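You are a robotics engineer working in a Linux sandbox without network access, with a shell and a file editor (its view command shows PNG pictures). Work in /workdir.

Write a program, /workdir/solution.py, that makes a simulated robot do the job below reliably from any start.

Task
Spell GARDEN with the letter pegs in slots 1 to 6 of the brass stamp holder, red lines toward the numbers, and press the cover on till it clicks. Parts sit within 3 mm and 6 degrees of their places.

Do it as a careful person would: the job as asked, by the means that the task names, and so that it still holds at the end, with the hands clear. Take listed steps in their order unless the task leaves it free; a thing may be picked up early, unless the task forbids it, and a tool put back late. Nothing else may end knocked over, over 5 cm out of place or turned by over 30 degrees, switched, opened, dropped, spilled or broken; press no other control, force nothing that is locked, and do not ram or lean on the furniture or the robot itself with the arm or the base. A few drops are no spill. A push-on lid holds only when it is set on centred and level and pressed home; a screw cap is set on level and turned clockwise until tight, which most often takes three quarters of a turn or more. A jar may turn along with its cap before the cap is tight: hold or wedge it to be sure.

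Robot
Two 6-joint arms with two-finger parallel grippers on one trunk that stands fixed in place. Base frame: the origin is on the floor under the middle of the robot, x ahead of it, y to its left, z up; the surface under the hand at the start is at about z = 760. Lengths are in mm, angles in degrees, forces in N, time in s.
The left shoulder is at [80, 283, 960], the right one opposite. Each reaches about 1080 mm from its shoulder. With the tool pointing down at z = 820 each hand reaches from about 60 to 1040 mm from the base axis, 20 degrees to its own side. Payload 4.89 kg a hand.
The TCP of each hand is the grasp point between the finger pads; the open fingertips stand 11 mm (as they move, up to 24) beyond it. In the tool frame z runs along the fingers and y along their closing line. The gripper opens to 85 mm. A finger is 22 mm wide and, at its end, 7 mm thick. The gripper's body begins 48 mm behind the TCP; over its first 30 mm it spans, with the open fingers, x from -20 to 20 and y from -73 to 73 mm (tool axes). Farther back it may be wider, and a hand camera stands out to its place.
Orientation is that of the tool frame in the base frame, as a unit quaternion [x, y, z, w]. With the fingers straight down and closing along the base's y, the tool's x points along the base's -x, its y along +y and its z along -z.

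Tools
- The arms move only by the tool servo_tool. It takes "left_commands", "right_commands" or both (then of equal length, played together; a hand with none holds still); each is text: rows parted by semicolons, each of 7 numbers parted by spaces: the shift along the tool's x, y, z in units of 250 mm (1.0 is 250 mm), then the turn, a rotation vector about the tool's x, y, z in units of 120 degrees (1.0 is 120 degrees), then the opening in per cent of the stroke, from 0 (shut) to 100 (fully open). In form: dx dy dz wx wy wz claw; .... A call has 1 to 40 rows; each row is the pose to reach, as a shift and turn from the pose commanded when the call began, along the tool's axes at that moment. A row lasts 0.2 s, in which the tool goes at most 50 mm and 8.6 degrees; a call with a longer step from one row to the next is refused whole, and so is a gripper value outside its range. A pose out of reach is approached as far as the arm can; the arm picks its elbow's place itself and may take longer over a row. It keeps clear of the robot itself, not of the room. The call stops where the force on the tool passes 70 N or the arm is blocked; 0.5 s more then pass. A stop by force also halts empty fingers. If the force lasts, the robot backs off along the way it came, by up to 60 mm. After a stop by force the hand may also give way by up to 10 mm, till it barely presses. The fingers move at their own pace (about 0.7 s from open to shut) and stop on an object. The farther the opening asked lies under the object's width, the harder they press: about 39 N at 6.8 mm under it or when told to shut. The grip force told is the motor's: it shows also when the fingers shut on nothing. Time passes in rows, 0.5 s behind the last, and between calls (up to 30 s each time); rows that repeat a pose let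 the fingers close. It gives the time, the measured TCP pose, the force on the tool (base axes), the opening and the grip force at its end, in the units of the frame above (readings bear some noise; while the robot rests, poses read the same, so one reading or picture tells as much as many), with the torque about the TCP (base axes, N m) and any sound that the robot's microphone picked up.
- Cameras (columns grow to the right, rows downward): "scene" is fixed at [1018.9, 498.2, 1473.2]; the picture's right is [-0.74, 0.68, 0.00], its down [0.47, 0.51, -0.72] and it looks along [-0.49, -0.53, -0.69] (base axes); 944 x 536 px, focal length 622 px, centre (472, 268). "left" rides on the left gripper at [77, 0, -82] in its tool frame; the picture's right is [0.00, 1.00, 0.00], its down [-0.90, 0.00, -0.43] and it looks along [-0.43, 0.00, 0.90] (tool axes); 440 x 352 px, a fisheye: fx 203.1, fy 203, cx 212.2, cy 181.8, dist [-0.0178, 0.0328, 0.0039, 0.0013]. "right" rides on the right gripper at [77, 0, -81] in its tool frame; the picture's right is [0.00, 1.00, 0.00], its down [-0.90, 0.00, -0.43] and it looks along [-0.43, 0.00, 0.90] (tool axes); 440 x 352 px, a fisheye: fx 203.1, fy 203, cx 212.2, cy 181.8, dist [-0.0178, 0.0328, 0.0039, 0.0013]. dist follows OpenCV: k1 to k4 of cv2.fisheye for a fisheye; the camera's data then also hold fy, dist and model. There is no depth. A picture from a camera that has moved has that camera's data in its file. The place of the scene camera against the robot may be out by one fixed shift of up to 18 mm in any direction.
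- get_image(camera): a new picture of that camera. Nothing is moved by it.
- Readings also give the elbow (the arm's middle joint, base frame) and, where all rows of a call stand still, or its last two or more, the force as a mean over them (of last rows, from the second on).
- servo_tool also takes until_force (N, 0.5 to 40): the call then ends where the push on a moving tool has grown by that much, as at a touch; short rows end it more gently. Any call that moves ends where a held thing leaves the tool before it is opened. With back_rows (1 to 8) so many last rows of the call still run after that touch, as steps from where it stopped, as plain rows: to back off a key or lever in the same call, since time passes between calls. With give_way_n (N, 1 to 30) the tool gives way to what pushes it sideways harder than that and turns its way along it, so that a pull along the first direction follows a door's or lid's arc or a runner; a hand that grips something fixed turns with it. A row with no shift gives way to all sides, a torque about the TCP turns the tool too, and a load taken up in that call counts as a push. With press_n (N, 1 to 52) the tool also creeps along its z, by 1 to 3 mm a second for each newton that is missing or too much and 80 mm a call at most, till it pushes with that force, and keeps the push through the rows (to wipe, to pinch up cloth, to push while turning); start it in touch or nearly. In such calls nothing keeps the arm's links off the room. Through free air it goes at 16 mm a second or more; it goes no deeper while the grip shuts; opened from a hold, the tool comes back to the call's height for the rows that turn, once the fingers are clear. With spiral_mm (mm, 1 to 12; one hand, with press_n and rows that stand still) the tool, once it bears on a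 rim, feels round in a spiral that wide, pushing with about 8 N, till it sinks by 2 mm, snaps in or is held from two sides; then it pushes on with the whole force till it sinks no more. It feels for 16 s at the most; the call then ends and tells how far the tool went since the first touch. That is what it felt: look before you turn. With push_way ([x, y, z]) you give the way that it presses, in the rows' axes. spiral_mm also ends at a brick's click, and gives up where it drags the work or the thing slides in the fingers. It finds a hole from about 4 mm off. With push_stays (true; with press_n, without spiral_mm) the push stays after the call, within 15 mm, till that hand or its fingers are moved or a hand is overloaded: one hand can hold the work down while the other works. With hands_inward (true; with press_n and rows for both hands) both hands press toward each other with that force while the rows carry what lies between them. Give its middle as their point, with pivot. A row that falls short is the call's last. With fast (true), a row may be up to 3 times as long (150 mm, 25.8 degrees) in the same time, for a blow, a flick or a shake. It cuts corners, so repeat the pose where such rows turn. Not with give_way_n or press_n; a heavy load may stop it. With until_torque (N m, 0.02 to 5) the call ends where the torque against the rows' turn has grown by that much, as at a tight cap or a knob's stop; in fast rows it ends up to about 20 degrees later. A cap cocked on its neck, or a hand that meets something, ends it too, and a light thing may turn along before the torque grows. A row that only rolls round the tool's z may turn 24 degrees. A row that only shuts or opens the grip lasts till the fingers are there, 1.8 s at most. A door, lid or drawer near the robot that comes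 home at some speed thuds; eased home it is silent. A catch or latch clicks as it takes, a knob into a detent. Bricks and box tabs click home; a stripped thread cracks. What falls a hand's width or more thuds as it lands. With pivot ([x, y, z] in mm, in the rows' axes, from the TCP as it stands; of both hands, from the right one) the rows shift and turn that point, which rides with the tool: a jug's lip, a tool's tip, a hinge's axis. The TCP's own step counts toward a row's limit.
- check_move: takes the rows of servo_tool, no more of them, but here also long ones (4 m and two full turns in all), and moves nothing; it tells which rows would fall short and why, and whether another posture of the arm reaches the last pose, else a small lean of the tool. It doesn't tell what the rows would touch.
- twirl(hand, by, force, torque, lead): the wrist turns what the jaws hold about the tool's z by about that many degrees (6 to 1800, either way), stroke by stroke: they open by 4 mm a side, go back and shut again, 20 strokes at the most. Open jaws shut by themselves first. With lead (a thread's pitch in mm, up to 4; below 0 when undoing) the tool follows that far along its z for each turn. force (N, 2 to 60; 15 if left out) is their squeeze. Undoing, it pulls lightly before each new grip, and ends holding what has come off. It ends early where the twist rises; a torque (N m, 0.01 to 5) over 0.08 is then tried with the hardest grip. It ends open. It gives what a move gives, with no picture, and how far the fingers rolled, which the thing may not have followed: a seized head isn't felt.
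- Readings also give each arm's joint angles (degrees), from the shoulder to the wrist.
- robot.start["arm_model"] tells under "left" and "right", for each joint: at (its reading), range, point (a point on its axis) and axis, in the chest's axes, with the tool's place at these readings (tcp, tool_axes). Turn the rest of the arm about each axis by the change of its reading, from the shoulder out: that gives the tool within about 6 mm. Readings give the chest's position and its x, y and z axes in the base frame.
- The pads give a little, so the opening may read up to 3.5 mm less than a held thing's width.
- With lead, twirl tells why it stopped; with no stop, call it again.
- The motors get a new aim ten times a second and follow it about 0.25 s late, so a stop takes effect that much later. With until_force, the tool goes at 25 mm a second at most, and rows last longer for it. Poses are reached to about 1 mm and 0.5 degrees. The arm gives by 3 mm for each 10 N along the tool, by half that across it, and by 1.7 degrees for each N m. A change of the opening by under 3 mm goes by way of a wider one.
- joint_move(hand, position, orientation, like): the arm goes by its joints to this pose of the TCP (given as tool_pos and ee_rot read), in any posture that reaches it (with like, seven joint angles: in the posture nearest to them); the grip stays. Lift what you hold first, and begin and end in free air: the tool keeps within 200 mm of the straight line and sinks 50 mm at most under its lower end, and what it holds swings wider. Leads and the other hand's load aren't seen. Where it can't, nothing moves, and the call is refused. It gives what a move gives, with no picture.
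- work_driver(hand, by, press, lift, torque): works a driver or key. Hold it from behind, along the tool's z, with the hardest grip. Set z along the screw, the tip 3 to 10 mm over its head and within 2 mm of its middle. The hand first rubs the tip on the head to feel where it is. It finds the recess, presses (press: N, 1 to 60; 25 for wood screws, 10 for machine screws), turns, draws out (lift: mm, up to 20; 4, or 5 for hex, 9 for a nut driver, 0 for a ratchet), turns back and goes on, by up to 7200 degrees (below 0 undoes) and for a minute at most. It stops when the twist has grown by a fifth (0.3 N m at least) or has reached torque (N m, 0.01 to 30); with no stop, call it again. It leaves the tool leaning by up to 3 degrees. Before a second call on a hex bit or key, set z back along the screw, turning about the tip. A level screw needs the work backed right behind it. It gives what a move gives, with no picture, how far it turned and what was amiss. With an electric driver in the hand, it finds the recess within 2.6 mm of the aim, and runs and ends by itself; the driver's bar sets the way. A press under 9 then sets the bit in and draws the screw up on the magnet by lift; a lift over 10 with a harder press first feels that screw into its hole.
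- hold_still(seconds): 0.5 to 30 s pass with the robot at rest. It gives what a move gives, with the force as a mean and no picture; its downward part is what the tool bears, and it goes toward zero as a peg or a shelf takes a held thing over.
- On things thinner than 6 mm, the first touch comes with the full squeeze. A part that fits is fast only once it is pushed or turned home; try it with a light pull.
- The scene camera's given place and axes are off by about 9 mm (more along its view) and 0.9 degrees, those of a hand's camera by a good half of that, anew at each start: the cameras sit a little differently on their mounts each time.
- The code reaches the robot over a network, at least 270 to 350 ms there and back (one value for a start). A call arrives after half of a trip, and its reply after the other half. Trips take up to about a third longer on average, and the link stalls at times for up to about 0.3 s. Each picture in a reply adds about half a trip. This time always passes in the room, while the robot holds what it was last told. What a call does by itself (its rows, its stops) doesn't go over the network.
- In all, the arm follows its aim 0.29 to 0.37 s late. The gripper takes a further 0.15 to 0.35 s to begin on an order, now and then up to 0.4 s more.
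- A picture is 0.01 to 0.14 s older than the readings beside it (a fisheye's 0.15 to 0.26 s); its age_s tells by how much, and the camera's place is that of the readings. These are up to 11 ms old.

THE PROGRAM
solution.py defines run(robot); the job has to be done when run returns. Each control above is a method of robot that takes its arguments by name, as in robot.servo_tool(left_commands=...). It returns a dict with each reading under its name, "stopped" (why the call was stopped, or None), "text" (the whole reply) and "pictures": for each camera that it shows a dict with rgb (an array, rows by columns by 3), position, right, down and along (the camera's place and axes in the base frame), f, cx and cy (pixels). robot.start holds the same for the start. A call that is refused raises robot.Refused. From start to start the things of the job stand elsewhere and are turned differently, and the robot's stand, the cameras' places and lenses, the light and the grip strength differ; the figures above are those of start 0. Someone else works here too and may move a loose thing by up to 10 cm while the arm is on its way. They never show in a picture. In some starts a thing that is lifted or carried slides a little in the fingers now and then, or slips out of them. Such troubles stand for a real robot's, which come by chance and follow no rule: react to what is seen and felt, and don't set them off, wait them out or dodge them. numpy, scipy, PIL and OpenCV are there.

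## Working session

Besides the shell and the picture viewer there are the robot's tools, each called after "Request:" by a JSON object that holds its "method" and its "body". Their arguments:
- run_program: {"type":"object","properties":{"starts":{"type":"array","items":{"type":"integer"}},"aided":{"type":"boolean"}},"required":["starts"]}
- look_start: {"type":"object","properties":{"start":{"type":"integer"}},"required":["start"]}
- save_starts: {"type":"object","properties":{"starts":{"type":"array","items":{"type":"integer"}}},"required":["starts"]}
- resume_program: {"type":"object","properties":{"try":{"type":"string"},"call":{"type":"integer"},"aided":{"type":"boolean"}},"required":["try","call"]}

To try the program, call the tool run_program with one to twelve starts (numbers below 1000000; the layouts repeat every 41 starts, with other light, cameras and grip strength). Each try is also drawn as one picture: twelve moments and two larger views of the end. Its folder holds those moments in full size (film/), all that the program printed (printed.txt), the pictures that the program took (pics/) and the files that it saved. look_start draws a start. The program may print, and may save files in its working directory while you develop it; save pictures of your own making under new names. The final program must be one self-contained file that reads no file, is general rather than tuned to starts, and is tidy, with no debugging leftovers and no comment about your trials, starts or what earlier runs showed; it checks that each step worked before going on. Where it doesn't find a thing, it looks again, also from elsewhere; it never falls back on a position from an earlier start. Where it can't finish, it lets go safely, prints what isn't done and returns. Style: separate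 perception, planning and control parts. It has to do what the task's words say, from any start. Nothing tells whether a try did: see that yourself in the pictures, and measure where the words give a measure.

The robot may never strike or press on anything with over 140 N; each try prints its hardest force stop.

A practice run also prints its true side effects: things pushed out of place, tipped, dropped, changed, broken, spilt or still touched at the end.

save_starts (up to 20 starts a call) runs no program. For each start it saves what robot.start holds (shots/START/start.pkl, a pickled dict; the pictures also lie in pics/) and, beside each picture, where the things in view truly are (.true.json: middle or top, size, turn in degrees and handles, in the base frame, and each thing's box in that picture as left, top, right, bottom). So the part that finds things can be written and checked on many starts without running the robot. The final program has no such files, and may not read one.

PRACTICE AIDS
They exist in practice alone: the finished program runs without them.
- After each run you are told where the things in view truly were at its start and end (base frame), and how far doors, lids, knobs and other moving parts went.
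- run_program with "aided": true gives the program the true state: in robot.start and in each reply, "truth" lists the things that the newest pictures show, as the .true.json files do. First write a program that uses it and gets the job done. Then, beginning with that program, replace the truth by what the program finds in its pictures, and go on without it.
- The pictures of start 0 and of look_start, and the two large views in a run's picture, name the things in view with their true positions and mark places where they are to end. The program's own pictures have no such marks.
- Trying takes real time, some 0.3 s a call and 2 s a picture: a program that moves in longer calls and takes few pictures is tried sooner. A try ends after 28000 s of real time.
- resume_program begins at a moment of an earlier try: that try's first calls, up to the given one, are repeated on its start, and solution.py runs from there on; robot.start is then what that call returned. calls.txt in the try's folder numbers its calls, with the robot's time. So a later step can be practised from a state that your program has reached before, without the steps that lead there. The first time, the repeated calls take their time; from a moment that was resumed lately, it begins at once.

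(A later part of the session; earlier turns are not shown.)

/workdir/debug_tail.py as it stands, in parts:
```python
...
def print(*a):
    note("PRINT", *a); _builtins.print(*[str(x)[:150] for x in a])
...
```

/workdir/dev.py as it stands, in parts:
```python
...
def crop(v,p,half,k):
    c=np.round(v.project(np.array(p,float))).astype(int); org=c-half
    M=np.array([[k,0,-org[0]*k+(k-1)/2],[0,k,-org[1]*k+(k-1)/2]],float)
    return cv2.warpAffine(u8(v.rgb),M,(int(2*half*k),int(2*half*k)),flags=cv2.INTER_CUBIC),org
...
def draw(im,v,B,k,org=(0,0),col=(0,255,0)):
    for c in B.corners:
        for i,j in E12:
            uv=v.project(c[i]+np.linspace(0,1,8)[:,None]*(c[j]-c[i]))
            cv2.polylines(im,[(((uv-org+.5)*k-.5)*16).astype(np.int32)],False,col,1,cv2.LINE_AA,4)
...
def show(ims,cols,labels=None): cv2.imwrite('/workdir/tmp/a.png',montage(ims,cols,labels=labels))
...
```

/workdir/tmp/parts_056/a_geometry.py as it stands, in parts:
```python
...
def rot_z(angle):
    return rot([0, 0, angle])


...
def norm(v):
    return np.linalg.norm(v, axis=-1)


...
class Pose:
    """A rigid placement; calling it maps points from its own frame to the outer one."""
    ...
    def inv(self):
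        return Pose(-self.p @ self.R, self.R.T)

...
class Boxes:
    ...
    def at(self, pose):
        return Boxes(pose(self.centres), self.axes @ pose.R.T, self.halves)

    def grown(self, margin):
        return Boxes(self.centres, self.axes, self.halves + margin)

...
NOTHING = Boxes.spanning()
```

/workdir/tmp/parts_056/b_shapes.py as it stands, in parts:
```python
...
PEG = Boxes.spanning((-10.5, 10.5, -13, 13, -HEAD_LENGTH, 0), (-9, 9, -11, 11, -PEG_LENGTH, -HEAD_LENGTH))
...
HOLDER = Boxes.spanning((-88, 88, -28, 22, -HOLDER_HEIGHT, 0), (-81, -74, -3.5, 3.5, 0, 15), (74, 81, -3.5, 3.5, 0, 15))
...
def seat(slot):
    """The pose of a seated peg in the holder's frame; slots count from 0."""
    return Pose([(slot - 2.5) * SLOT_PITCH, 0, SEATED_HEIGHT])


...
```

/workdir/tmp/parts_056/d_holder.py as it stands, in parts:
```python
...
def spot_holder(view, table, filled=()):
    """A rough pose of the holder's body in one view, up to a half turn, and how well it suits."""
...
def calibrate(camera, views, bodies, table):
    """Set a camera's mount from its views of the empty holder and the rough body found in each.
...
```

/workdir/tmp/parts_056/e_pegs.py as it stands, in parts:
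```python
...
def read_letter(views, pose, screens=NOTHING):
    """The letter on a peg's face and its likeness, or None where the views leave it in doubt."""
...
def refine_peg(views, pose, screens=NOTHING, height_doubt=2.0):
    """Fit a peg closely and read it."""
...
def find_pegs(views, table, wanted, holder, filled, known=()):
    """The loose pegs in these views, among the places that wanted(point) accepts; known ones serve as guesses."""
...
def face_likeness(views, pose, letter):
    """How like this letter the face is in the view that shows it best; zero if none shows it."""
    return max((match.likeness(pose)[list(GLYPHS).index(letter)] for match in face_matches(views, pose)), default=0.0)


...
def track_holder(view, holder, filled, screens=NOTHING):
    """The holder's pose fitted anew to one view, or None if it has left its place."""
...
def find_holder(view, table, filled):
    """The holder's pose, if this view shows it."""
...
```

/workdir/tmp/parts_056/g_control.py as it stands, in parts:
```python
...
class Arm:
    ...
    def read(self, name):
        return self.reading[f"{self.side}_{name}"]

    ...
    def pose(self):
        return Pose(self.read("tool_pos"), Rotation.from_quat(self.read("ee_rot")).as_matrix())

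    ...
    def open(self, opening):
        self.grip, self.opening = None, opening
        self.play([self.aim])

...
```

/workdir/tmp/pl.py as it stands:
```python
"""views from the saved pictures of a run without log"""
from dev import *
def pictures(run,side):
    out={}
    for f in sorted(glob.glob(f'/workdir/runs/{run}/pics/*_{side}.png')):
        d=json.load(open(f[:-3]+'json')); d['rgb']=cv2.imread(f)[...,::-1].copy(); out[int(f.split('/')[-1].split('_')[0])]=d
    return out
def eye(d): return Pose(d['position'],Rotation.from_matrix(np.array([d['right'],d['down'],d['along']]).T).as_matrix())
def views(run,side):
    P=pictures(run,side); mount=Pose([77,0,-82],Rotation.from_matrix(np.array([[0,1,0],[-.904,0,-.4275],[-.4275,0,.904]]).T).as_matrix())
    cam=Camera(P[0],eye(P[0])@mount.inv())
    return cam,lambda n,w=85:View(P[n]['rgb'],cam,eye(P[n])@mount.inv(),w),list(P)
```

View /workdir/tmp/a.png

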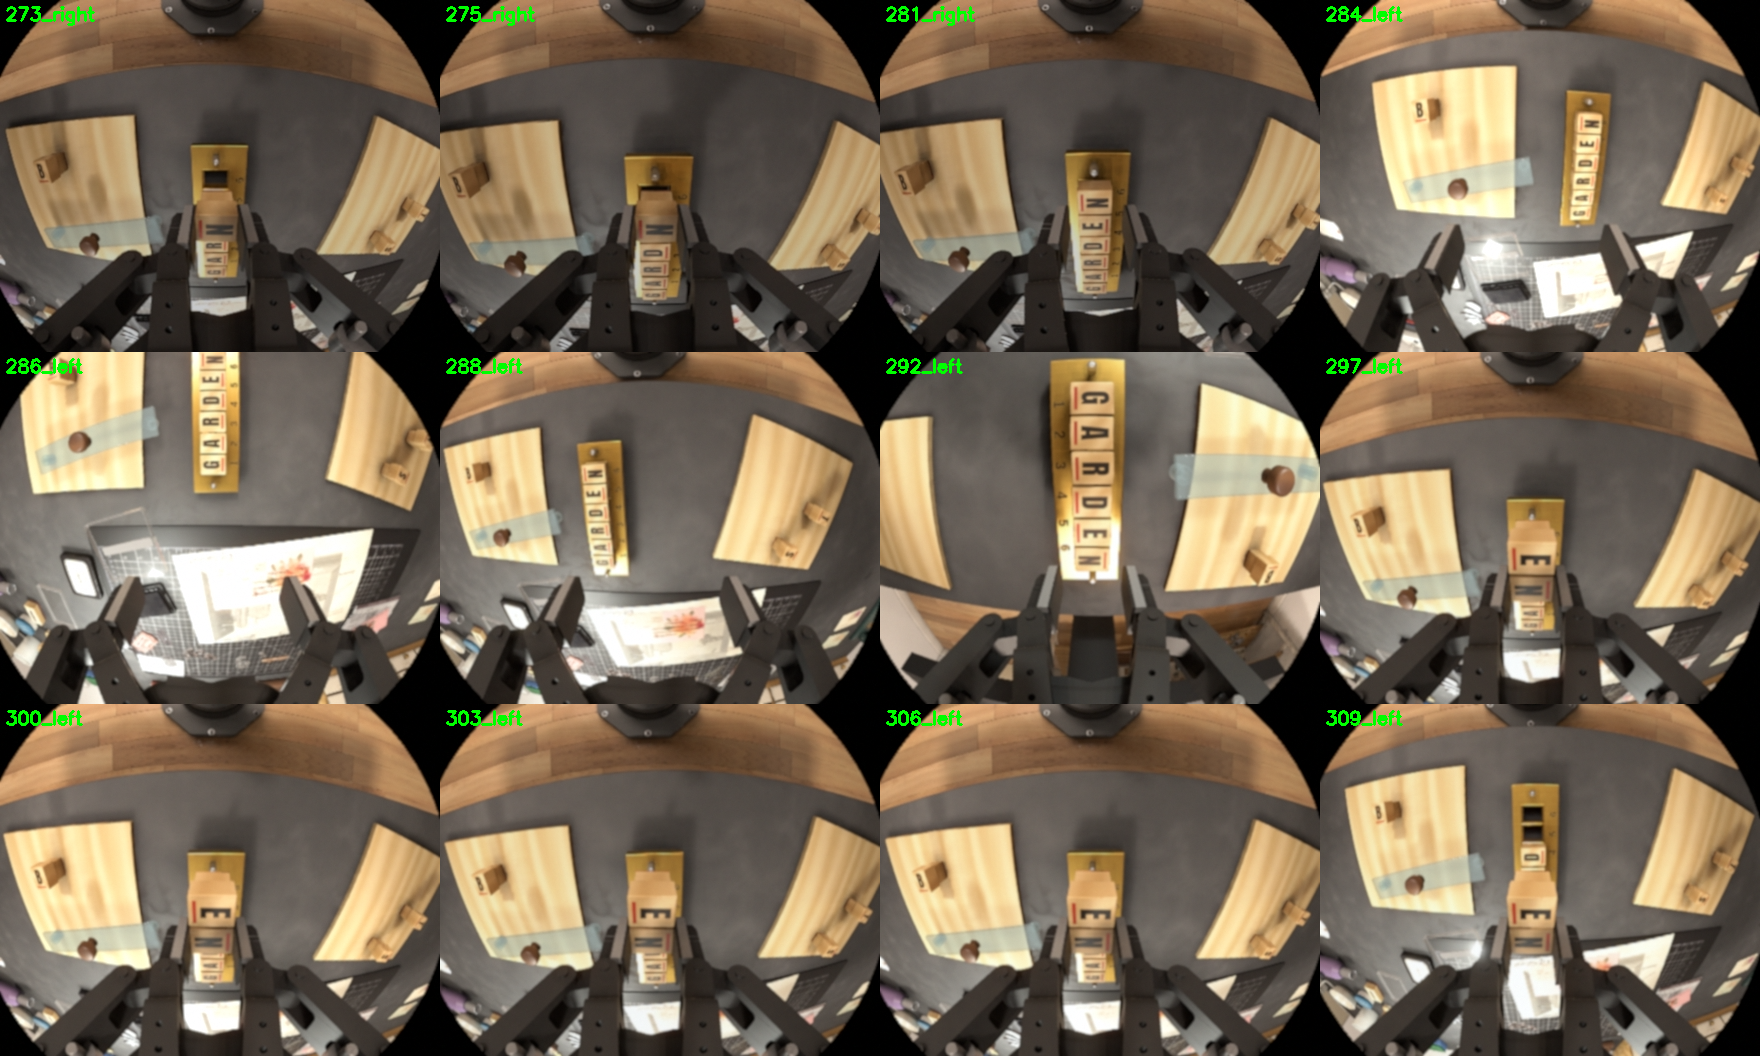

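```bash
cd /workdir && cat parts/d_holder.py
```

```text
# ======================================================================================
# Perception: the holder, the cameras' mounts, the cover, the bare table
# ======================================================================================

def top_face_edges(x0, x1, y0, y1, z, hole=False):
    """The four sides of a level rectangle, facing out of a face or into a hole."""
    corners = np.array([(x0, y0, z), (x1, y0, z), (x1, y1, z), (x0, y1, z)], float)
    outward = np.array([(0, -1, 0), (1, 0, 0), (0, 1, 0), (-1, 0, 0)]) * (-1 if hole else 1)
    return [(corners[i], corners[(i + 1) % 4], UP, outward[i]) for i in range(4)]


def brighter_inside(inner, outer):
    return (inner - outer) @ np.float32([0.5, 0.5, 0])


SLOT_HALF, SLOT_LIP = (9.5, 11.4), -1.0
SLOT_PLACES = [seat(slot).p[0] for slot in range(len(WORD))]
HOLDER_BODY = Outline(top_face_edges(-88, 88, -25, 25, 0), 4.0, brighter_inside)


@lru_cache(maxsize=None)
def holder_outline(filled, only_across=False):
    edges = top_face_edges(-88, 88, -28, 22, 0)
    for slot, x in enumerate(SLOT_PLACES):
        if slot not in filled:
            edges += top_face_edges(x - SLOT_HALF[0], x + SLOT_HALF[0], -SLOT_HALF[1], SLOT_HALF[1], SLOT_LIP, True)
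    heads = sum((PEG.at(seat(slot))[:1] for slot in filled), NOTHING)
    return Outline(edges[1::2] if only_across else edges, 5.0, brighter_inside, solid=heads.grown(np.array([0, 6, 0])))


def spot_holder(view, table, filled=()):
    """A rough pose of the holder's body in one view, up to a half turn, and how well it suits."""
    points = view.level_patch(table + HOLDER_HEIGHT)
    rgb, seen = view.colours_at(points)
    brass = ramp(tint(rgb, YELLOWNESS), 0.1, 0.5) * seen
    light = (ramp(rgb[..., 0] / (blurred(rgb[..., 0], 8) + 10), 0.4, 1.2) - 0.75) * seen

    def body(u, v):
        return patch(within(u, v, 88, 25), within(u, v, 98, 35) & ~within(u, v, 90, 27))

    def slots(u, v):
        return patch(within(u, v, 88, 25) & ~within(u, v, 67, 16), within(u, v, 65, 9))

    return best_match(points, (brass, body)) if filled else best_match(points, (brass, body), (light, slots))


def both_ways(body):
    """The two poses of the holder that have this body."""
    return [body @ Pose(R=rot_z(turn)) @ Pose([0, 3, 0]) for turn in (0, 180)]


def fit_outline(outline, views, pose, spread, reaches, screens=NOTHING):
    return fit(pose, spread, reaches, lambda at, reach: [outline.marks(view, at, reach, screens) for view in views])


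def calibrate(camera, views, bodies, table):
    """Set a camera's mount from its views of the empty holder and the rough body found in each.

    Gives the holder's pose and the least share of its edge points that agree in a view.
    """
    spread = np.array([5, 5, 6, 0.6, 0.6, 0.6, 20, 20, 1.5, 0, 0, 5])

    def adjust(outline, origin, starts, step):
        for reach in (3, 3, 2, 2):
            marks = [outline.marks(view, start, reach) for view, start in zip(views, starts)]
            step = settle(lambda s: np.concatenate([m(origin.nudged(s[6:]), camera.given_mount.nudged(s[:6]))
                                                    for m in marks]), spread, step)
            camera.mount, starts = camera.given_mount.nudged(step[:6]), [origin.nudged(step[6:])] * len(views)
        return min(agreement(outline, [view], starts[0]) for view in views), starts[0], step

    level = bodies[0].at_height(table + HOLDER_HEIGHT)
    bodies = [body @ Pose(R=rot_z(180 * (abs(wrap(body.yaw - level.yaw)) > 90))) for body in bodies]
    bodies = [fit_outline(HOLDER_BODY, [view], body, [6, 6, 8, 0, 0, 3], (10, 6, 3, 2))
              for view, body in zip(views, bodies)]
    _, body, step = adjust(HOLDER_BODY, level, bodies, np.zeros(12))
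    holder = max(both_ways(body), key=lambda pose: agreement(holder_outline(()), views, pose))
    step = np.r_[step[:6], 0, 0, step[8], 0, 0, 0]
    share, holder, _ = adjust(holder_outline(()), holder.at_height(level.p[2]), [holder] * len(views), step)
    return holder, share


def bluer_inside(inner, outer):
    """The clear plate lets a part of what lies behind it through and adds a pale blue of its own."""
    own = inner - 0.35 * outer
    veiled = ramp(tint(own, BLUENESS), -0.1, -0.02) * ramp(own[..., 1] / (inner[..., 1] + 10), 0.2, 0.4)
    return veiled * norm(inner - outer) * ramp(tint(inner, BLUENESS) - tint(outer, BLUENESS), -0.005, 0.03)


def browner_inside(inner, outer):
    return norm(inner - outer) * ramp(tint(inner, REDNESS) - tint(outer, REDNESS), -0.01, 0.02)


PLATE_OUTLINE = Outline(box_edges(COVER[:1]), 4.0, bluer_inside, rim_only=True, solid=COVER[1:2].grown(1.0))
PLATE_TOP = Outline(top_face_edges(-87, 87, -17, 17, 0)[::2], 4.0, brighter_inside, solid=COVER[1:2].grown(1.0))


def knob_outline(view, cover):
    """The rim of the knob's head as the view sees it."""
    sight = unit(cover.inv()(view.eye.p) - KNOB)
    side, edges = unit(np.cross(sight, [1, 0.01, 0])), []
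    for way in (rot(sight * angle) @ side for angle in range(0, 360, 15)):
        if way[2] > -0.6:
            point = max((np.r_[radius * unit(way[:2]), height] for radius, height in KNOB_RINGS), key=way.dot)
            edges.append((point - np.cross(sight, way), point + np.cross(sight, way), sight, way))
    return Outline(edges, 4.0, browner_inside, solid=COVER[:1])


def fit_cover(views, pose, spread, reaches=(6, 4, 2, 2)):
    """The cover's pose fitted to the views, and the shares of the plate's and the knob's edge points that agree."""
    def measure(at, reach):
        return [outline.marks(view, at, reach) for view in views for outline in (PLATE_OUTLINE, knob_outline(view, at))]

    pose = fit(pose, spread, reaches, measure)
    knob = np.concatenate([knob_outline(view, pose).marks(view, pose, 2.0).hits(pose) for view in views])
    return pose, agreement(PLATE_OUTLINE, views, pose), knob.sum() / max(len(knob), 12)


def refine_cover(views, pose):
    """Fit a cover that may lie rolled about its length, and rate the fit; on its feet it has no roll."""
    pose, plate, knob = fit_cover(views, pose, [4, 4, 4, 12, 3, 2], (6, 6, 4, 2, 2))
    roll = heading(pose.R[2, [2, 1]])
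    if abs(roll) < 9:
        pose, plate, knob = fit_cover(views, pose @ Pose(R=rot([-roll, 0, 0])), [3, 3, 3, 0, 3, 2])
    return pose, np.sqrt(plate * knob)


def find_held_cover(view, expected):
    """The pose of the held cover, which may have turned or slid in the fingers; None if the view doesn't show it.

    So close by, the near side of the plate shows as a band, and both edges of that band are fitted.
    """
    def measure(at, reach):
        return [outline.marks(view, at, reach) for outline in (PLATE_OUTLINE, PLATE_TOP, knob_outline(view, at))]

    def rating(pose):
        return 0.6 * agreement(PLATE_OUTLINE, [view], pose) + 0.4 * agreement(PLATE_TOP, [view], pose)

    starts = (expected @ Pose([0, aside, 0], rot_z(turn))
              for aside, turn in grid((0, -2.5, 2.5), (0, -3, 3, -6, 6, -10, 10)))
    pose = max((fit(start, [1, 1.5, 1, 0, 1.5, 3], (3, 2, 2), measure) for start in starts), key=rating)
    return pose if rating(pose) > 0.4 else None


def spot_cover(view, table, roll):
    """A rough pose of the cover in one view, on its feet or rolled onto a side, and how well it suits."""
    attitude = Pose(R=rot([roll, 0, 0]))
    _, knob_aside, knob_above = attitude(KNOB)
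    points = view.level_patch(table + BOARD_HEIGHT / 2 - COVER.at(attitude).corners[..., 2].min())
    rgb, seen = view.colours_at(points)
    blue = (ramp(tint(rgb, BLUENESS), 0.0, 0.1) + ramp(tint(rgb, BLUENESS), -0.15, 0.0) - 1) * seen
    rgb, seen = view.colours_at(points + knob_above * UP)
    brown = ramp(tint(rgb, REDNESS), 0.01, 0.07) * ramp(tint(rgb, WARMTH), 0.08, 0.2) * seen

    def plate(u, v):
        inside = within(u, v, 85, 4 if roll else 15) & (np.abs(u) > 18)
        return patch(inside, within(u, v, 97, 27) & ~within(u, v, 90, 20))

    def knob(u, v):
        away = np.hypot(u, v - knob_aside)
        return patch(away < 11, np.abs(away - 21) < 4)

    pose, score = best_match(points, (blue, plate), (brown, knob))
    return pose @ attitude, score


def cover_guesses(views, table):
    """Rough poses of the cover, from the best matches in the single views."""
    spotted = [(*spot_cover(view, table, roll), view, roll) for view in views for roll in (0, 90, -90)]
    for pose, score, view, roll in sorted(spotted, key=lambda entry: -entry[1])[:9]:
        for more in (-28, 0, 28) if roll else (0,):
            if score > 0.15:
                yield fit_cover([view], pose @ Pose(R=rot([more, 0, 0])), [8, 8, 3, 0, 0, 3])[0]


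def find_cover(views, table, expected=None, least_rating=0.4):
    """The cover's pose, if the views show it so well."""
    starts = itertools.chain([expected] if expected else [], cover_guesses(views, table))
    fits = [refine_cover(best_views(views, start.p, 4) or views, start) for start in starts]
    fits = [(pose, rating) for pose, rating in fits
            if rating > least_rating and -15 < COVER.at(pose).corners[..., 2].min() - table < 40]
    return max(fits, key=lambda fitted: fitted[1])[0] if fits else None


def even_spots(views, table):
    """Places where the table or a board is flat and plain for some way around."""
    disc = np.array([point for point in grid(*[range(-27, 28, 3)] * 2, [0]) if norm(point) < 28])
    spots = []
    for spot in grid(range(540, 741, 20), range(-540, 601, 20), [table]):
        steepness = [np.percentile(norm(sample(view.slopes, view.project(spot + disc))), 98)
                     for view in best_views(views, spot, 2) if view.shows(spot + disc).all()]
        if min(steepness, default=1.0) < 0.045:
            spots.append(spot)
    return spots
```

```bash
cd /workdir && grep -n "def is_at" -A6 parts/a_geometry.py; grep -n "def refine_peg" -B2 -A28 parts/e_pegs.py; grep -n "def letters_seated" -A62 parts/e_pegs.py; ./build.sh
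```

```text
95:def is_at(pose, goal, distance=2.5, angle=5.0):
96-    return bool(np.all(np.array(pose.apart(goal)) <= [distance, angle]))
97-
98-
99-class Boxes:
100-    """A solid made of oriented boxes."""
101-
251-
252-
253:def refine_peg(views, pose, screens=NOTHING, height_doubt=2.0):
254-    """Fit a peg closely and read it."""
255-    if pose.R[2, 2] > 0.985:
256-        pose, spread = Pose(pose.p, rot_z(pose.yaw)), [3, 3, height_doubt, 0, 0, 6]
257-    else:
258-        spread = [3, 3, 3, 5, 5, 5]
259-    pose = fit_peg(views, pose, None, spread, screens=screens)
260-    options = [Pose(pose.p, pose.R @ rot_z(turn)) for turn in (0, 180)]
261-    pose = max(options, key=lambda option: read_letter(views, option, screens)[1])
262-    pose = fit_peg(views, pose, read_letter(views, pose, screens)[0], spread, (2, 2), screens)
263-    return Peg(pose, *read_letter(views, pose, screens), evidence_for(views, pose, screens))
264-
265-
266-def find_pegs(views, table, wanted, holder, filled, known=()):
267-    """The loose pegs in these views, among the places that wanted(point) accepts; known ones serve as guesses."""
268-    red, ink = (sorted((spot for view in views for spot in find(view, table)), key=lambda spot: spot[0])
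269-                for find in (red_spots, ink_spots))
270-    seated = sum((RED_STRIPE.at(holder @ seat(slot)) for slot in filled), NOTHING)
271-    pegs = []
272-    for spots, attitudes, spread in ((red + ink, STANDING, np.array([1.5, 1.5, 0.7, 0, 0, 5])),
273-                                     (red, FALLEN, np.array([2, 2, 1, 4, 4, 7]))):
274-        for _, view, pixel in spots:
275-            point, sight = view.meet(pixel, table + 25), (view.eye.p, view.meet(pixel, table)[None])
276-            if not wanted(point) or sum((peg.solid for peg in pegs), seated).grown(3.0).hide(*sight)[0]:
277-                continue
278-            levels = [0, BOARD_HEIGHT] + [HOLDER_HEIGHT, PEG_LENGTH] * HOLDER.at(holder).grown(20).hide(*sight).sum()
279-            chosen, screens = best_views(views, point, 3) or [view], neighbours(pegs, point)
280-            earlier = [peg.pose for peg in known
281-                       if attitudes is FALLEN and not peg.upright and peg.solid.grown(5.0).hide(*sight)[0]]
323:def letters_seated(views, holder, filled):
324-    return {slot: face_likeness(views, holder @ seat(slot), WORD[slot]) for slot in filled}
325-
326-
327-def right_along_its_length(view, holder, filled, screens=NOTHING):
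328-    """The long edges would also suit a holder that has slid along them; the cross edges and the letters would not."""
329-    edges = holder_outline(filled, only_across=True).marks(view, holder, 2.0, screens).hits(holder)
330-    reads = [(match.likeness(holder @ seat(slot)), list(GLYPHS).index(WORD[slot])) for slot in filled
331-             for match in face_matches([view], holder @ seat(slot), screens)]
332-    letters = [likeness[due] >= max(0.6, likeness.max()) for likeness, due in reads]
333-    return (len(edges) < 5 or edges.mean() > 0.55) and (len(letters) < 2 or np.mean(letters) >= 0.5)
334-
335-
336-def track_holder(view, holder, filled, screens=NOTHING):
337-    """The holder's pose fitted anew to one view, or None if it has left its place."""
338-    outline = holder_outline(filled)
339-
340-    def fitted(start, reaches):
341-        return fit_outline(outline, [view], start, [1.5, 1.5, 0, 0, 0, 0.3], reaches, screens)
342-
343-    def support(pose):
344-        hits = outline.marks(view, pose, 2.0, screens).hits(pose)
345-        return np.sum(hits) - 2 * np.sum(~hits)
346-
347-    pose = max((fitted(holder, reaches) for reaches in ((2, 2, 2), (5, 3, 2, 2))), key=support)
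348-    by_whole_slots = max(support(fitted(pose @ Pose([SLOT_PITCH * count, 0, 0]), (2, 2))) for count in (-2, -1, 1, 2))
349-    suits = agreement(outline, [view], pose, screens) > 0.65 and support(pose) > by_whole_slots - 8
350-    return pose if suits and right_along_its_length(view, pose, filled, screens) else None
351-
352-
353-def find_holder(view, table, filled):
354-    """The holder's pose, if this view shows it."""
355-    body, score = spot_holder(view, table, filled)
356-    outline, rated = holder_outline(filled), []
357-    body = fit_outline(HOLDER_BODY, [view], body, [6, 6, 2 if filled else 8, 0, 0, 3], (10, 6, 3, 2))
358-    for pose in both_ways(body):
359-        pose = fit_outline(outline, [view], pose, [1, 1, 1, 0, 0, 1], (2, 2))
360-        share, letters = agreement(outline, [view], pose), letters_seated([view], pose, filled)
361-        rated.append((share + sum(letters.values()) / len(WORD), share, pose))
362-    _, share, pose = max(rated, key=lambda entry: entry[0])
363-    found = score > 0.25 and share > 0.6 and right_along_its_length(view, pose, filled)
364-    return pose.at_height(table + HOLDER_HEIGHT) if found else None
2127 solution.py
```

Request:
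{"method": "run_program", "body": {"starts": [3055,3053], "aided": true}}

```text
start 3055: the program ran to its end; ended at 684 s after 263 calls; force stops 0; side effects: none; picture: runs/060_start3055/film.png
truly, at the start (base frame, mm): stamp holder middle [632.0, 7.0, 777.0], turned -179.0 degrees; letter g peg middle [481.0, 311.0, 770.0], turned -178.0 degrees; letter a peg middle [722.0, 394.0, 773.0], turned -7.0 degrees; letter r peg middle [756.0, -226.0, 773.0], turned -90.0 degrees; letter d peg middle [537.0, 190.0, 786.0], turned 156.0 degrees; letter e peg middle [663.0, 192.0, 786.0], turned 179.0 degrees; letter n peg middle [591.0, -274.0, 786.0], turned 7.0 degrees; clear cover middle [650.0, -142.0, 789.0], turned 99.0 degrees; letter b peg middle [557.0, -175.0, 786.0], turned 91.0 degrees; second letter board middle [612.0, -177.0, 764.0], turned -92.0 degrees; letter t peg middle [618.0, 300.0, 786.0], turned -16.0 degrees; letter s peg middle [674.0, 256.0, 786.0], turned 165.0 degrees; first letter board middle [618.0, 268.0, 764.0], turned -100.0 degrees; square acrylic block middle [802.0, -122.0, 770.0], turned -77.0 degrees; long lettering stamp middle [802.0, -122.0, 764.0], turned 103.0 degrees; ink pad lid middle [864.0, -228.0, 766.0], turned -4.0 degrees
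truly, at the end (base frame, mm): stamp holder middle [632.0, 7.0, 777.0], turned -179.0 degrees; letter g peg middle [686.0, 5.0, 779.0], turned -180.0 degrees; letter a peg middle [664.0, 5.0, 779.0], turned -180.0 degrees; letter r peg middle [643.0, 5.0, 779.0], turned -179.0 degrees; letter d peg middle [620.0, 4.0, 779.0], turned 180.0 degrees; letter e peg middle [599.0, 4.0, 779.0], turned -180.0 degrees; letter n peg middle [576.0, 4.0, 779.0], turned -180.0 degrees; clear cover middle [632.0, 4.0, 805.0], turned -180.0 degrees; letter t peg middle [618.0, 300.0, 786.0], turned -16.0 degrees; first letter board middle [618.0, 268.0, 764.0], turned -100.0 degrees; white tag middle [790.0, -560.0, 760.0], turned -96.0 degrees; letter s peg middle [674.0, 256.0, 786.0], turned 165.0 degrees; letter b peg middle [557.0, -175.0, 786.0], turned 91.0 degrees; second letter board middle [612.0, -177.0, 764.0], turned -92.0 degrees; heat tool switch middle [910.0, -571.0, 820.0], slid to 0.0 (shut 0.0, open 12.0)
truly, parts that move: heat tool switch slides from 0 (shut) to 12 (open) mm: 0 at the start, 0 to 0 on the way, 0 at the end
set_letter: the peg is not as it was read
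set_letter: the right hand lost what it held
GARDEN is set and the cover has clicked on.

start 3053: the program ran to its end; ended at 523 s after 209 calls; force stops 0; side effects: none; picture: runs/060_start3053/film.png
truly, at the start (base frame, mm): stamp holder middle [650.0, -58.0, 777.0], turned -21.0 degrees; letter g peg middle [624.0, 84.0, 770.0], turned -86.0 degrees; letter a peg middle [574.0, 59.0, 778.0], turned 88.0 degrees; letter r peg middle [609.0, -192.0, 786.0], turned -132.0 degrees; letter d peg middle [560.0, 213.0, 786.0], turned -111.0 degrees; letter e peg middle [633.0, 47.0, 778.0], turned -172.0 degrees; letter n peg middle [702.0, -191.0, 786.0], turned -158.0 degrees; clear cover middle [745.0, -359.0, 789.0], turned 155.0 degrees; letter t peg middle [628.0, 244.0, 786.0], turned -16.0 degrees; letter s peg middle [684.0, 199.0, 786.0], turned 165.0 degrees; first letter board middle [627.0, 211.0, 764.0], turned -100.0 degrees; letter b peg middle [575.0, -290.0, 786.0], turned 93.0 degrees; second letter board middle [630.0, -290.0, 764.0], turned -90.0 degrees; square acrylic block middle [802.0, -222.0, 770.0], turned -77.0 degrees; long lettering stamp middle [802.0, -222.0, 764.0], turned 103.0 degrees
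truly, at the end (base frame, mm): stamp holder middle [649.0, -59.0, 777.0], turned -22.0 degrees; letter g peg middle [600.0, -36.0, 779.0], turned -22.0 degrees; letter a peg middle [620.0, -44.0, 779.0], turned -22.0 degrees; letter r peg middle [640.0, -52.0, 779.0], turned -22.0 degrees; letter d peg middle [661.0, -60.0, 779.0], turned -22.0 degrees; letter e peg middle [681.0, -68.0, 779.0], turned -22.0 degrees; letter n peg middle [701.0, -77.0, 779.0], turned -21.0 degrees; clear cover middle [650.0, -56.0, 805.0], turned 158.0 degrees; letter b peg middle [575.0, -290.0, 786.0], turned 93.0 degrees; second letter board middle [630.0, -290.0, 764.0], turned -90.0 degrees; letter t peg middle [628.0, 244.0, 786.0], turned -16.0 degrees; first letter board middle [627.0, 211.0, 764.0], turned -100.0 degrees; letter s peg middle [684.0, 199.0, 786.0], turned 165.0 degrees
GARDEN is set and the cover has clicked on.
```

```bash
cd /workdir && ./build.sh final && cmp solution.py tmp/solution_057.py && cat dev.py && cat > tmp/r1.py <<'E'
from pl import *
run='059_start3055'
def setup(run,side):
    cam,V,ns=views(run,side)
    return cam,V,ns
for side in ('left','right'):
    cam,V,ns=setup(run,side); print(side,ns[:18])
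    print([(n,np.round(V(n).eye.p).tolist()) for n in ns[:12]])
E
PYTHONPATH=.:tmp:$PYTHONPATH python tmp/r1.py; sed -n 281,322p parts/e_pegs.py; grep -n "def fit_peg" -A16 parts/e_pegs.py
```

```text
2045 solution.py
"""offline helpers: load the parts, load logs"""
import sys,pickle,glob,json,time,os
from mont import montage
from truth import start_truth
SRC=''.join(open(f).read() for f in sorted(glob.glob('/workdir/parts/[a-y]_*.py')))
open('/workdir/tmp/allparts.py','w').write(SRC)
sys.path.insert(0,'/workdir/tmp')
from allparts import *
np.set_printoptions(precision=2,suppress=True,linewidth=170)
def u8(a): return np.clip(a,0,255).astype(np.uint8)
def load_old(run):
    L=pickle.load(open(f'runs/{run}/log.pkl','rb')); cams={}; V=[]
    for l in L:
        if l['side']=='scene': continue
        if l['side'] not in cams: cams[l['side']]=Camera(l['pic'],Pose(*l['pose']))
        v=View(l['pic']['rgb'],cams[l['side']],Pose(*l['pose']),min(85,l.get('width',85))); v.tag=l['tag']; v.side=l['side']; v.truth=l.get('truth'); V.append(v)
    return V,cams
E12=[(i,j) for i in range(8) for j in range(i) if bin(i^j).count('1')==1]
def crop(v,p,half,k):
    c=np.round(v.project(np.array(p,float))).astype(int); org=c-half
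    M=np.array([[k,0,-org[0]*k+(k-1)/2],[0,k,-org[1]*k+(k-1)/2]],float)
    return cv2.warpAffine(u8(v.rgb),M,(int(2*half*k),int(2*half*k)),flags=cv2.INTER_CUBIC),org
def whole(v,k=1): return cv2.resize(u8(v.rgb),None,fx=k,fy=k,interpolation=cv2.INTER_CUBIC)
def dots(im,uv,k,org=(0,0),col=(0,255,0),r=1):
    for q in uv: cv2.circle(im,tuple((((q-org+.5)*k-.5)*16).astype(int)),r*16,col,-1,cv2.LINE_AA,4)
def draw(im,v,B,k,org=(0,0),col=(0,255,0)):
    for c in B.corners:
        for i,j in E12:
            uv=v.project(c[i]+np.linspace(0,1,8)[:,None]*(c[j]-c[i]))
            cv2.polylines(im,[(((uv-org+.5)*k-.5)*16).astype(np.int32)],False,col,1,cv2.LINE_AA,4)
def load_cal(run):
    V,cams=load_old(run); s=int(run.split('start')[1]); M=pickle.load(open('tmp/mounts2.pkl','rb'))
    for side in cams:
        if (s,side) in M: cams[side].mount=Pose(*M[s,side])
    return V,cams
def flat(v,pose,w,h,res):
    u=(np.arange(int(w*res))+.5)/res-w/2; t=-((np.arange(int(h*res))+.5)/res-h/2)
    P=pose.p+u[None,:,None]*pose.R[:,0]+t[:,None,None]*pose.R[:,1]
    m=v.project(P).astype(np.float32)
    return cv2.remap(v.rgb,m[...,0],m[...,1],cv2.INTER_CUBIC)
def top_pose(t): return Pose(t['centre'],rot_z(t['yaw'])).at_height(t['foot_top_z'][1])
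def load(run):
    L=pickle.load(open(f'/workdir/runs/{run}/log.pkl','rb')); V=[]; cams={}
    for n,l in enumerate(L['views']):
        key=(l['side'],l['mount'][0].tobytes())
        if key not in cams: cams[key]=Camera(L['start']['pictures'][l['side']],Pose(L['start'][l['side']+'_tool_pos'],Rotation.from_quat(L['start'][l['side']+'_ee_rot']).as_matrix())); cams[key].mount=Pose(*l['mount'])
        v=View(l['pic']['rgb'],cams[key],Pose(*l['pose']),l['width']); v.n=n; v.width=l['width']; v.tag=l['tag']; v.side=l['side']; v.t=l['t']; v.filled=l['filled']
        v.truth={t['name']:t for t in l['truth'] or []}; v.holder=l['holder'] and Pose(*l['holder']); v.grip=l['grip'] and Pose(*l['grip']); V.append(v)
    return V
def held_letter(v):
    p=(v.tool@v.grip.inv())(PEG_MIDDLE); c=[(norm(p-t['centre']),k[7].upper(),t) for k,t in v.truth.items() if 'peg' in k]
    return min(c,key=lambda c:c[0]) if c else (99,None,None)
def true_holder(V,v):
    """holder pose from the truth of the nearest view that has it (rounded to 1 mm and 1 degree)"""
    t=min((w for w in V if 'stamp holder' in w.truth),key=lambda w:abs(w.n-v.n-0.1*0)).truth['stamp holder']
    return Pose([t['centre'][0],t['centre'][1],t['foot_top_z'][0]+20],rot_z(t['yaw']))@Pose([0,3,0])
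def show(ims,cols,labels=None): cv2.imwrite('/workdir/tmp/a.png',montage(ims,cols,labels=labels))
def load_best(run):
    V=load(run); M=pickle.load(open('/workdir/tmp/best_mounts.pkl','rb'))
    for v in V:
        if (run,v.side) in M: v.camera.mount=Pose(*M[run,v.side])
    return V
def runs_of(args): return [r.split('/')[-1] for p in args for r in sorted(glob.glob(f'/workdir/runs/{p}*')) if os.path.exists(r+'/log.pkl')]
left [0, 4, 6, 9, 11, 14, 16, 19, 23, 26, 28, 31, 33, 36, 38, 74, 77, 79]
[(0, [456.0, 271.0, 1153.0]), (4, [595.0, 41.0, 1005.0]), (6, [570.0, 4.0, 986.0]), (9, [570.0, 134.0, 986.0]), (11, [570.0, -129.0, 987.0]), (14, [656.0, 4.0, 941.0]), (16, [519.0, 4.0, 932.0]), (19, [626.0, 46.0, 924.0]), (23, [625.0, -40.0, 924.0]), (26, [732.0, 60.0, 1006.0]), (28, [541.0, 59.0, 1006.0]), (31, [542.0, 248.0, 1005.0])]
right [0, 42, 45, 47, 50, 52, 55, 59, 62, 64, 67, 69, 92, 97, 101, 112, 114, 117]
[(0, [547.0, -230.0, 1128.0]), (42, [570.0, 6.0, 985.0]), (45, [569.0, 134.0, 986.0]), (47, [570.0, -127.0, 986.0]), (50, [655.0, 5.0, 940.0]), (52, [518.0, 6.0, 933.0]), (55, [623.0, 45.0, 924.0]), (59, [623.0, -38.0, 924.0]), (62, [729.0, -129.0, 1001.0]), (64, [538.0, -130.0, 1001.0]), (67, [537.0, -338.0, 1000.0]), (69, [728.0, -338.0, 1000.0])]
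                       if attitudes is FALLEN and not peg.upright and peg.solid.grown(5.0).hide(*sight)[0]]
            R, p = guesses(view, pixel, table + np.array(levels), attitudes, earlier)
            pose, score = search_peg(chosen, R, p, spread, screens)
            if score > 0.3:
                peg = refine_peg(chosen, pose, screens)
                believed = peg.likeness > 0.85 or attitudes is FALLEN and peg.evidence > 0.6
                believed &= peg.upright or not HOLDER.at(holder).grown(5.0).hold(peg.middle)
                taken = [other.middle for other in pegs] + [(holder @ seat(slot))(PEG_MIDDLE) for slot in filled]
                if believed and all(norm(peg.middle - middle) > 18 for middle in taken):
                    pegs.append(peg)
    return pegs


def confirm_peg(view, peg, table, screens=NOTHING):
    """The peg fitted anew to one close view, or None if it is no longer there."""
    if peg.upright:
        standing = [peg.pose.at_height(level + PEG_LENGTH) for level in (table, table + BOARD_HEIGHT)]
        seen = max((refine_peg([view], pose, screens, 0.0) for pose in standing),
                   key=lambda option: option.likeness - norm(option.middle - peg.middle) / 300)
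        seen = seen if seen.letter else refine_peg([view], peg.pose, screens)
        return seen if seen.letter and norm(seen.middle - peg.middle) < 10 else None
    pose = fit_peg([view], peg.pose, peg.letter, [1, 1, 1, 2, 2, 2], screens=screens)
    evidence = evidence_for([view], pose, screens)
    return Peg(pose, peg.letter, peg.likeness, evidence, peg.examined) if evidence > 0.15 else None


def find_held_peg(view, expected, letter):
    """The pose of a held peg, which may have slid down between the pads; None if it doesn't show its letter."""
    for match in face_matches([view], expected):
        misfit = match.term(letter)
        pose = min((expected @ Pose([0, 0, -slide]) for slide in range(-5, 11)), key=lambda at: norm(misfit(at)))
        pose = fit(pose, [0.15, 0.7, 2, 0, 0, 1], range(3), lambda *_: [misfit])
        if face_likeness([view], pose, letter) > 0.6:
            return pose
    return None


def face_likeness(views, pose, letter):
    """How like this letter the face is in the view that shows it best; zero if none shows it."""
    return max((match.likeness(pose)[list(GLYPHS).index(letter)] for match in face_matches(views, pose)), default=0.0)


117:def fit_peg(views, pose, letter, spread, reaches=(3, 2, 2), screens=NOTHING):
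118-    def measure(at, reach):
119-        faces = [match.term(letter) for match in face_matches(views, at, screens)]
120-        return faces + [PEG_OUTLINE.marks(view, at, reach, screens) for view in views]
121-    return fit(pose, spread, reaches, measure)
122-
123-
124-EDGE_PROBES = np.array([[a + share * (b - a) for share in (0.2, 0.5, 0.8)] for a, b, _, _ in PEG_EDGES])
125-WOOD_PROBES = np.vstack([grid((-w, w), (-7, 7), z) for w, z in ((10.5, (-4, -14)), (9, (-23, -31)))]
126-                        + [grid((-5.5, 5.5), (-w, w), z) for w, z in ((13, (-4, -14)), (11, (-23, -31)))])
127-FOOT_PROBES = grid((-6, 0, 6), (-8, 0, 8), [-PEG_LENGTH])
128-RIM_PROBES = np.vstack([grid((-9, 9), (-7, 0, 7), [1 - PEG_LENGTH]), grid((-5, 0, 5), (-11, 11), [1 - PEG_LENGTH])])
129-LINE_PROBES = RED_LINE + grid((-4, 0, 4), [0], [0])
130-PRINT_CHOICE = np.flatnonzero((np.abs(FACE_POINTS[:, :2] / FACE_STEP % 3) < 0.5).all(1))
131-PRINT_LOOK = standard(expected_face(None, 1.3, 1.3)[PRINT_CHOICE])
132-
133-
```

```bash
cd /workdir && cat > tmp/r2.py <<'E'
from pl import *
run='059_start3055'
def cal(run,side,idx):
    cam,V,ns=views(run,side)
    vs=[V(n) for n in idx]; bodies=[spot_holder(v,760)[0] for v in vs]
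    holder,share=calibrate(cam,vs,bodies,760.0); print(side,holder.p,holder.yaw,share)
    return V,holder
L,hl=cal(run,'left',[6,9,11,14,16,19,23]); R,hr=cal(run,'right',[42,45,47,50,52,55,59])
table=hr.p[2]-20
rel=lambda h,s,p:(np.round(((h@seat(s)).inv()@p.pose).p,1),round(((h@seat(s)).inv()@p.pose).yaw,1),p.letter,round(float(p.likeness),2))
f5=(0,1,2,3,4); h=hr
for n in (273,275):
    v=R(n,26); held=PEG.at(Pose(v.tool.p+[0,0,-12],h.R)).grown(3.0)
    h2=track_holder(v,h,f5,held); print(n,h2 and (h2.p,h2.yaw)); h=h2 or h
v=R(281,34); h2=track_holder(v,h,f5+(5,)); print(281,h2 and (h2.p,h2.yaw))
for hh in (h,h2 or h):
    print(rel(hh,5,refine_peg([v],hh@seat(5))), 'likeness at seat',face_likeness([v],hh@seat(5),'N'))
vs=[L(n) for n in (284,286,288)]
for v in vs:
    x=find_holder(v,table,f5); print(x and (x.p,x.yaw))
for hh in (h,h2 or h):
    for p in find_pegs(vs,table,lambda q:norm((q-h.p)[:2])<170,hh,f5): print(rel(hh,5,p))
v=R(281,34); im,org=crop(v,(h@seat(5)).p,60,6); draw(im,v,PEG.at(refine_peg([v],(h2 or h)@seat(5)).pose)[:1],6,org); draw(im,v,HOLDER.at(h2 or h)[:1],6,org,(255,0,255)); show([im],1)
E
PYTHONPATH=.:tmp:$PYTHONPATH python tmp/r2.py
```

```text
left [632.15   3.44 779.3 ] -179.5893516850791 0.8787878787878788
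right [630.87   3.86 779.02] -179.54358974775246 0.8585858585858586
273 (array([630.18,   3.58, 779.02]), np.float64(-179.65775677243502))
275 (array([630.48,   3.78, 779.02]), np.float64(-179.61788756824686))
281 (array([630.15,   3.93, 779.02]), np.float64(-179.5416630942428))
(array([-0.3, -0.3,  0.1]), np.float64(-180.0), 'N', 0.99) likeness at seat 0.7025554442424975
(array([-0.6, -0.2,  0.3]), np.float64(-179.8), 'N', 0.99) likeness at seat 0.7028456473205499
(array([631.74,   2.93, 779.02]), np.float64(-179.71230334963596))
(array([633.34,   3.5 , 779.02]), np.float64(-179.5552792921439))
(array([631.23,   4.02, 779.02]), np.float64(-179.6786434020437))
(array([-1.5,  0.3,  0.7]), np.float64(179.9), 'N', 0.97)
(array([-1.8,  0.4,  0.7]), np.float64(179.9), 'N', 0.97)
```

View /workdir/tmp/a.png

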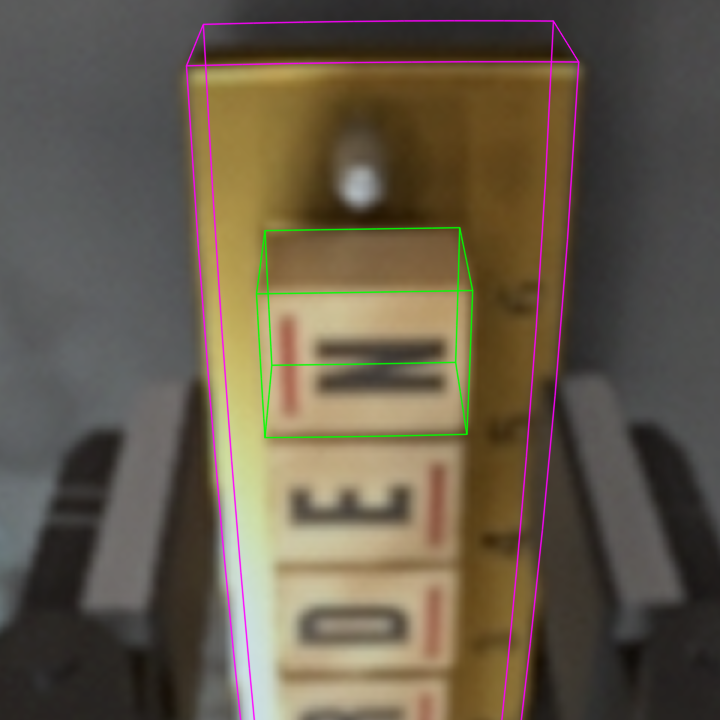

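```bash
cd /workdir && sed -n 1,116p parts/e_pegs.py; cat > tmp/r3.py <<'E'
exec(open('tmp/r2.py').read().split("rel=")[0])
ims=[]
P=Pose([591,-274,table+8+37],rot_z(7))
for n in (67,69,267,269):
    v=R(n,38 if n>100 else 85)
    pg=refine_peg([v],P,NOTHING,0.0); print(n,pg.pose.p,round(pg.pose.yaw,1),pg.letter,pg.likeness,[read_letter([v],pg.pose@Pose(R=rot_z(t))) for t in (0,180)])
    im,org=crop(v,P.p,30,7); ims.append(im)
show(ims,4)
E
PYTHONPATH=.:tmp:$PYTHONPATH python tmp/r3.py; grep -n -B12 -A8 "not as it was read" runs/060_start3055/notes.txt | cut -c1-200
```

```text
# ======================================================================================
# Perception: the pegs
# ======================================================================================

@dataclass(eq=False)
class Peg:
    """A peg as last seen; letter is None while its face is unread."""
    pose: Pose
    letter: str | None
    likeness: float = 0.0
    evidence: float = 0.0
    examined: bool = False

    @property
    def middle(self):
        return self.pose(PEG_MIDDLE)

    @property
    def solid(self):
        return PEG.at(self.pose)

    @property
    def upright(self):
        return self.pose.R[2, 2] > 0.985


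FACE_STEP = 0.75
FACE_X, FACE_Y = FACE_STEP * np.arange(-11, 12), FACE_STEP * np.arange(-15, 16)
FACE_POINTS = grid(FACE_X, FACE_Y, [0])


@lru_cache(maxsize=None)
def print_on(letter):
    """How much the print darkens a peg's face, on a grid four times as fine as FACE_POINTS."""
    if letter is None:
        return np.mean([print_on(each) for each in GLYPHS], 0)
    x, y = np.meshgrid(np.linspace(FACE_X[0], FACE_X[-1], 4 * len(FACE_X) - 3),
                       np.linspace(FACE_Y[0], FACE_Y[-1], 4 * len(FACE_Y) - 3), indexing="ij")
    points, away = np.dstack([x, y - GLYPH_MIDDLE]), np.inf
    for stroke in GLYPHS[letter]:
        for a, b in itertools.pairwise(np.array(stroke, float)):
            share = np.clip((points - a) @ (b - a) / norm(b - a) ** 2, 0, 1)
            away = np.minimum(away, norm(points - a - share[..., None] * (b - a)))
    ink = ramp(np.maximum(away - GLYPH_STROKE / 2, np.abs(points[..., 1]) - GLYPH_HEIGHT / 2), 0.1, -0.1)
    line = ramp(np.maximum(np.abs(x) - 7.1, np.abs(y - RED_LINE[1]) - 0.8), 0.1, -0.1)
    return np.float32(ink + 0.75 * line)


def expected_face(letter, blur_x, blur_y):
    fine = cv2.GaussianBlur(print_on(letter), (0, 0), sigmaX=4 * blur_y / FACE_STEP, sigmaY=4 * blur_x / FACE_STEP)
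    return -fine[::4, ::4].ravel()


def standard(values):
    return unit(values - values.mean(-1, keepdims=True))


class FaceMatch:
    """Compares the face of a peg in one view with the print of a letter, shading aside."""

    def __init__(self, view, pose, screens=NOTHING):
        self.view = view
        seen = view.shows(pose(FACE_POINTS), screens)
        facing = unit(view.eye.p - pose.p) @ pose.R[:, 2]
        self.usable = facing > 0.3 and seen.mean() > 0.8
        if self.usable:
            self.seen = seen
            pixels_per_mm = norm(view.project(pose(np.eye(3)[:2])) - view.project(pose.p))
            self.blur, self.sharpness = 0.9 / pixels_per_mm, np.sqrt(pixels_per_mm.prod())
            x, y, _ = FACE_POINTS[seen].T
            self.shading = np.linalg.qr(np.c_[np.ones(len(x)), x, y, x * y])[0]

    def detail(self, values):
        return unit(values - self.shading @ (values @ self.shading))

    def observed(self, pose):
        """The print on the face: its brightness as a share of what it would be without the strokes."""
        face = sample(self.view.rgb, self.view.project(pose(FACE_POINTS)))[:, 1].reshape(len(FACE_X), -1) + 5
        blank = cv2.morphologyEx(face, cv2.MORPH_CLOSE, cv2.getStructuringElement(cv2.MORPH_ELLIPSE, (9, 15)))
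        return self.detail((face / blank).ravel()[self.seen])

    def likeness(self, pose):
        """The best correlation with each letter, within a small shift."""
        seen = np.array([self.observed(pose @ Pose(shift)) for shift in 0.3 * grid(range(-3, 4), range(-3, 4), [0])])
        return np.array([(seen @ self.expected(letter)).max() for letter in GLYPHS])

    def expected(self, letter):
        return self.detail(expected_face(letter, *self.blur)[self.seen])

    def term(self, letter):
        expected = self.expected(letter)
        return lambda pose: 25 * self.sharpness * (self.observed(pose) - expected)


def face_matches(views, pose, screens=NOTHING):
    return [match for match in (FaceMatch(view, pose, screens) for view in views) if match.usable]


def read_letter(views, pose, screens=NOTHING):
    """The letter on a peg's face and its likeness, or None where the views leave it in doubt."""
    matches = face_matches(views, pose, screens)
    if not matches:
        return None, 0.0
    likeness = np.average([match.likeness(pose) for match in matches], 0, [match.sharpness ** 4 for match in matches])
    second, best = np.sort(likeness)[-2:]
    sure = best > 0.85 and 1 - second > 1.25 * (1 - best) and max(match.sharpness for match in matches) > 0.55
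    return list(GLYPHS)[likeness.argmax()] if sure else None, best


PEG_EDGES = [edge for edge in box_edges(PEG[:1]) + box_edges(PEG[1:]) if np.abs(edge[0][:2]).max() > 12
             or min(edge[0][2], edge[1][2]) < -HEAD_LENGTH]
PEG_OUTLINE = Outline(PEG_EDGES, 4.0, lambda inner, outer: norm(inner - outer) / 1.5, solid=PEG)


left [632.15   3.44 779.3 ] -179.5893516850791 0.8787878787878788
right [630.87   3.86 779.02] -179.54358974775246 0.8585858585858586
67 [ 590.65 -274.37  804.02] 7.9 N 0.9833164668772132 [('N', np.float64(0.9833164668772132)), (None, np.float64(0.7870495821992899))]
69 [ 591.   -274.    804.02] 7.0 None 0.0 [(None, 0.0), (None, 0.0)]
267 [ 590.93 -274.65  804.02] 7.6 N 0.9875167130792674 [('N', np.float64(0.9875167130792674)), (None, np.float64(0.7133004190030684))]
269 [ 590.93 -274.67  804.02] 7.8 N 0.9896734293702062 [('N', np.float64(0.9896734293702062)), (None, np.float64(0.7339607403985539))]
295- 532.3        TRUE letter e peg [599.0, 4.0, 779.0] yaw -180.0 tilt 0 [761.0, 798.0]
296- 532.3      . left 1 {} [596.2   4.2 811. ] err [0.24 0.21 0.  ] F [-0.3, -0.3, 0.1] M [0.05, -0.02, 0.0] w 33.8 0.1 []
297- 534.1    > check_seated [left 4]
298- 534.1     view64 left set_letter/insert/check_seated [596.5   4.8 842.9]
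299- 534.1     < track_holder <[631.08   4.07 779.99] yaw -179.7 z[0. 0. 1.]> cpu 0.1
300- 534.1  > set_letter [5]
301- 534.1   > candidate [N]
302- 534.1   < candidate Peg(N mid [ 590.21 -271.12  784.32] yaw 7.5 z[0. 0. 1.] like 0.98 ev 1.27) cpu 0.0
303- 534.1   > pick_peg [Peg(N mid [ 590.21 -271.12  784.32] yaw 7.5 z[0. 0. 1.] like 0.98 ev 1.27)
304-            Pickup(right w26 open 38 cost 2.9 <[ 2.    0.   13.01] yaw 180.0 z[ 0.  0. -1.]>)]
305- 543.1    view65 right set_letter/fetch/pick_peg [ 592.1 -270.7  842.5]
306- 543.1    < confirm_peg Peg(N mid [ 591.39 -270.42  786.49] yaw -172.2 z[0. 0. 1.] like 0.95 ev 0.32) cpu 0.2
307: 543.1  PRINT set_letter: the peg is not as it was read
308- 543.1  > set_letter [5]
309- 543.1   > candidate [N]
310- 543.1   < candidate Peg(N mid [ 591.39 -270.42  786.49] yaw -172.2 z[0. 0. 1.] like 0.95 ev 0.32) cpu 0.0
311- 543.1   > pick_peg [Peg(N mid [ 591.39 -270.42  786.49] yaw -172.2 z[0. 0. 1.] like 0.95 ev 0.32)
312-            Pickup(right w26 open 38 cost 1.9 <[ 2.    0.   13.01] yaw -0.0 z[ 0.  0. -1.]>)]
313- 545.6    view66 right set_letter/fetch/pick_peg [ 589.8 -270.5  843.4]
314- 545.6    < confirm_peg Peg(N mid [ 591.09 -270.38  786.49] yaw -172.3 z[0. 0. 1.] like 0.96 ev 0.41) cpu 0.2
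315- 545.6    > take [right <[ 589.11 -270.65  818.  ] yaw -172.3 z[ 0.  0. -1.]>]
```

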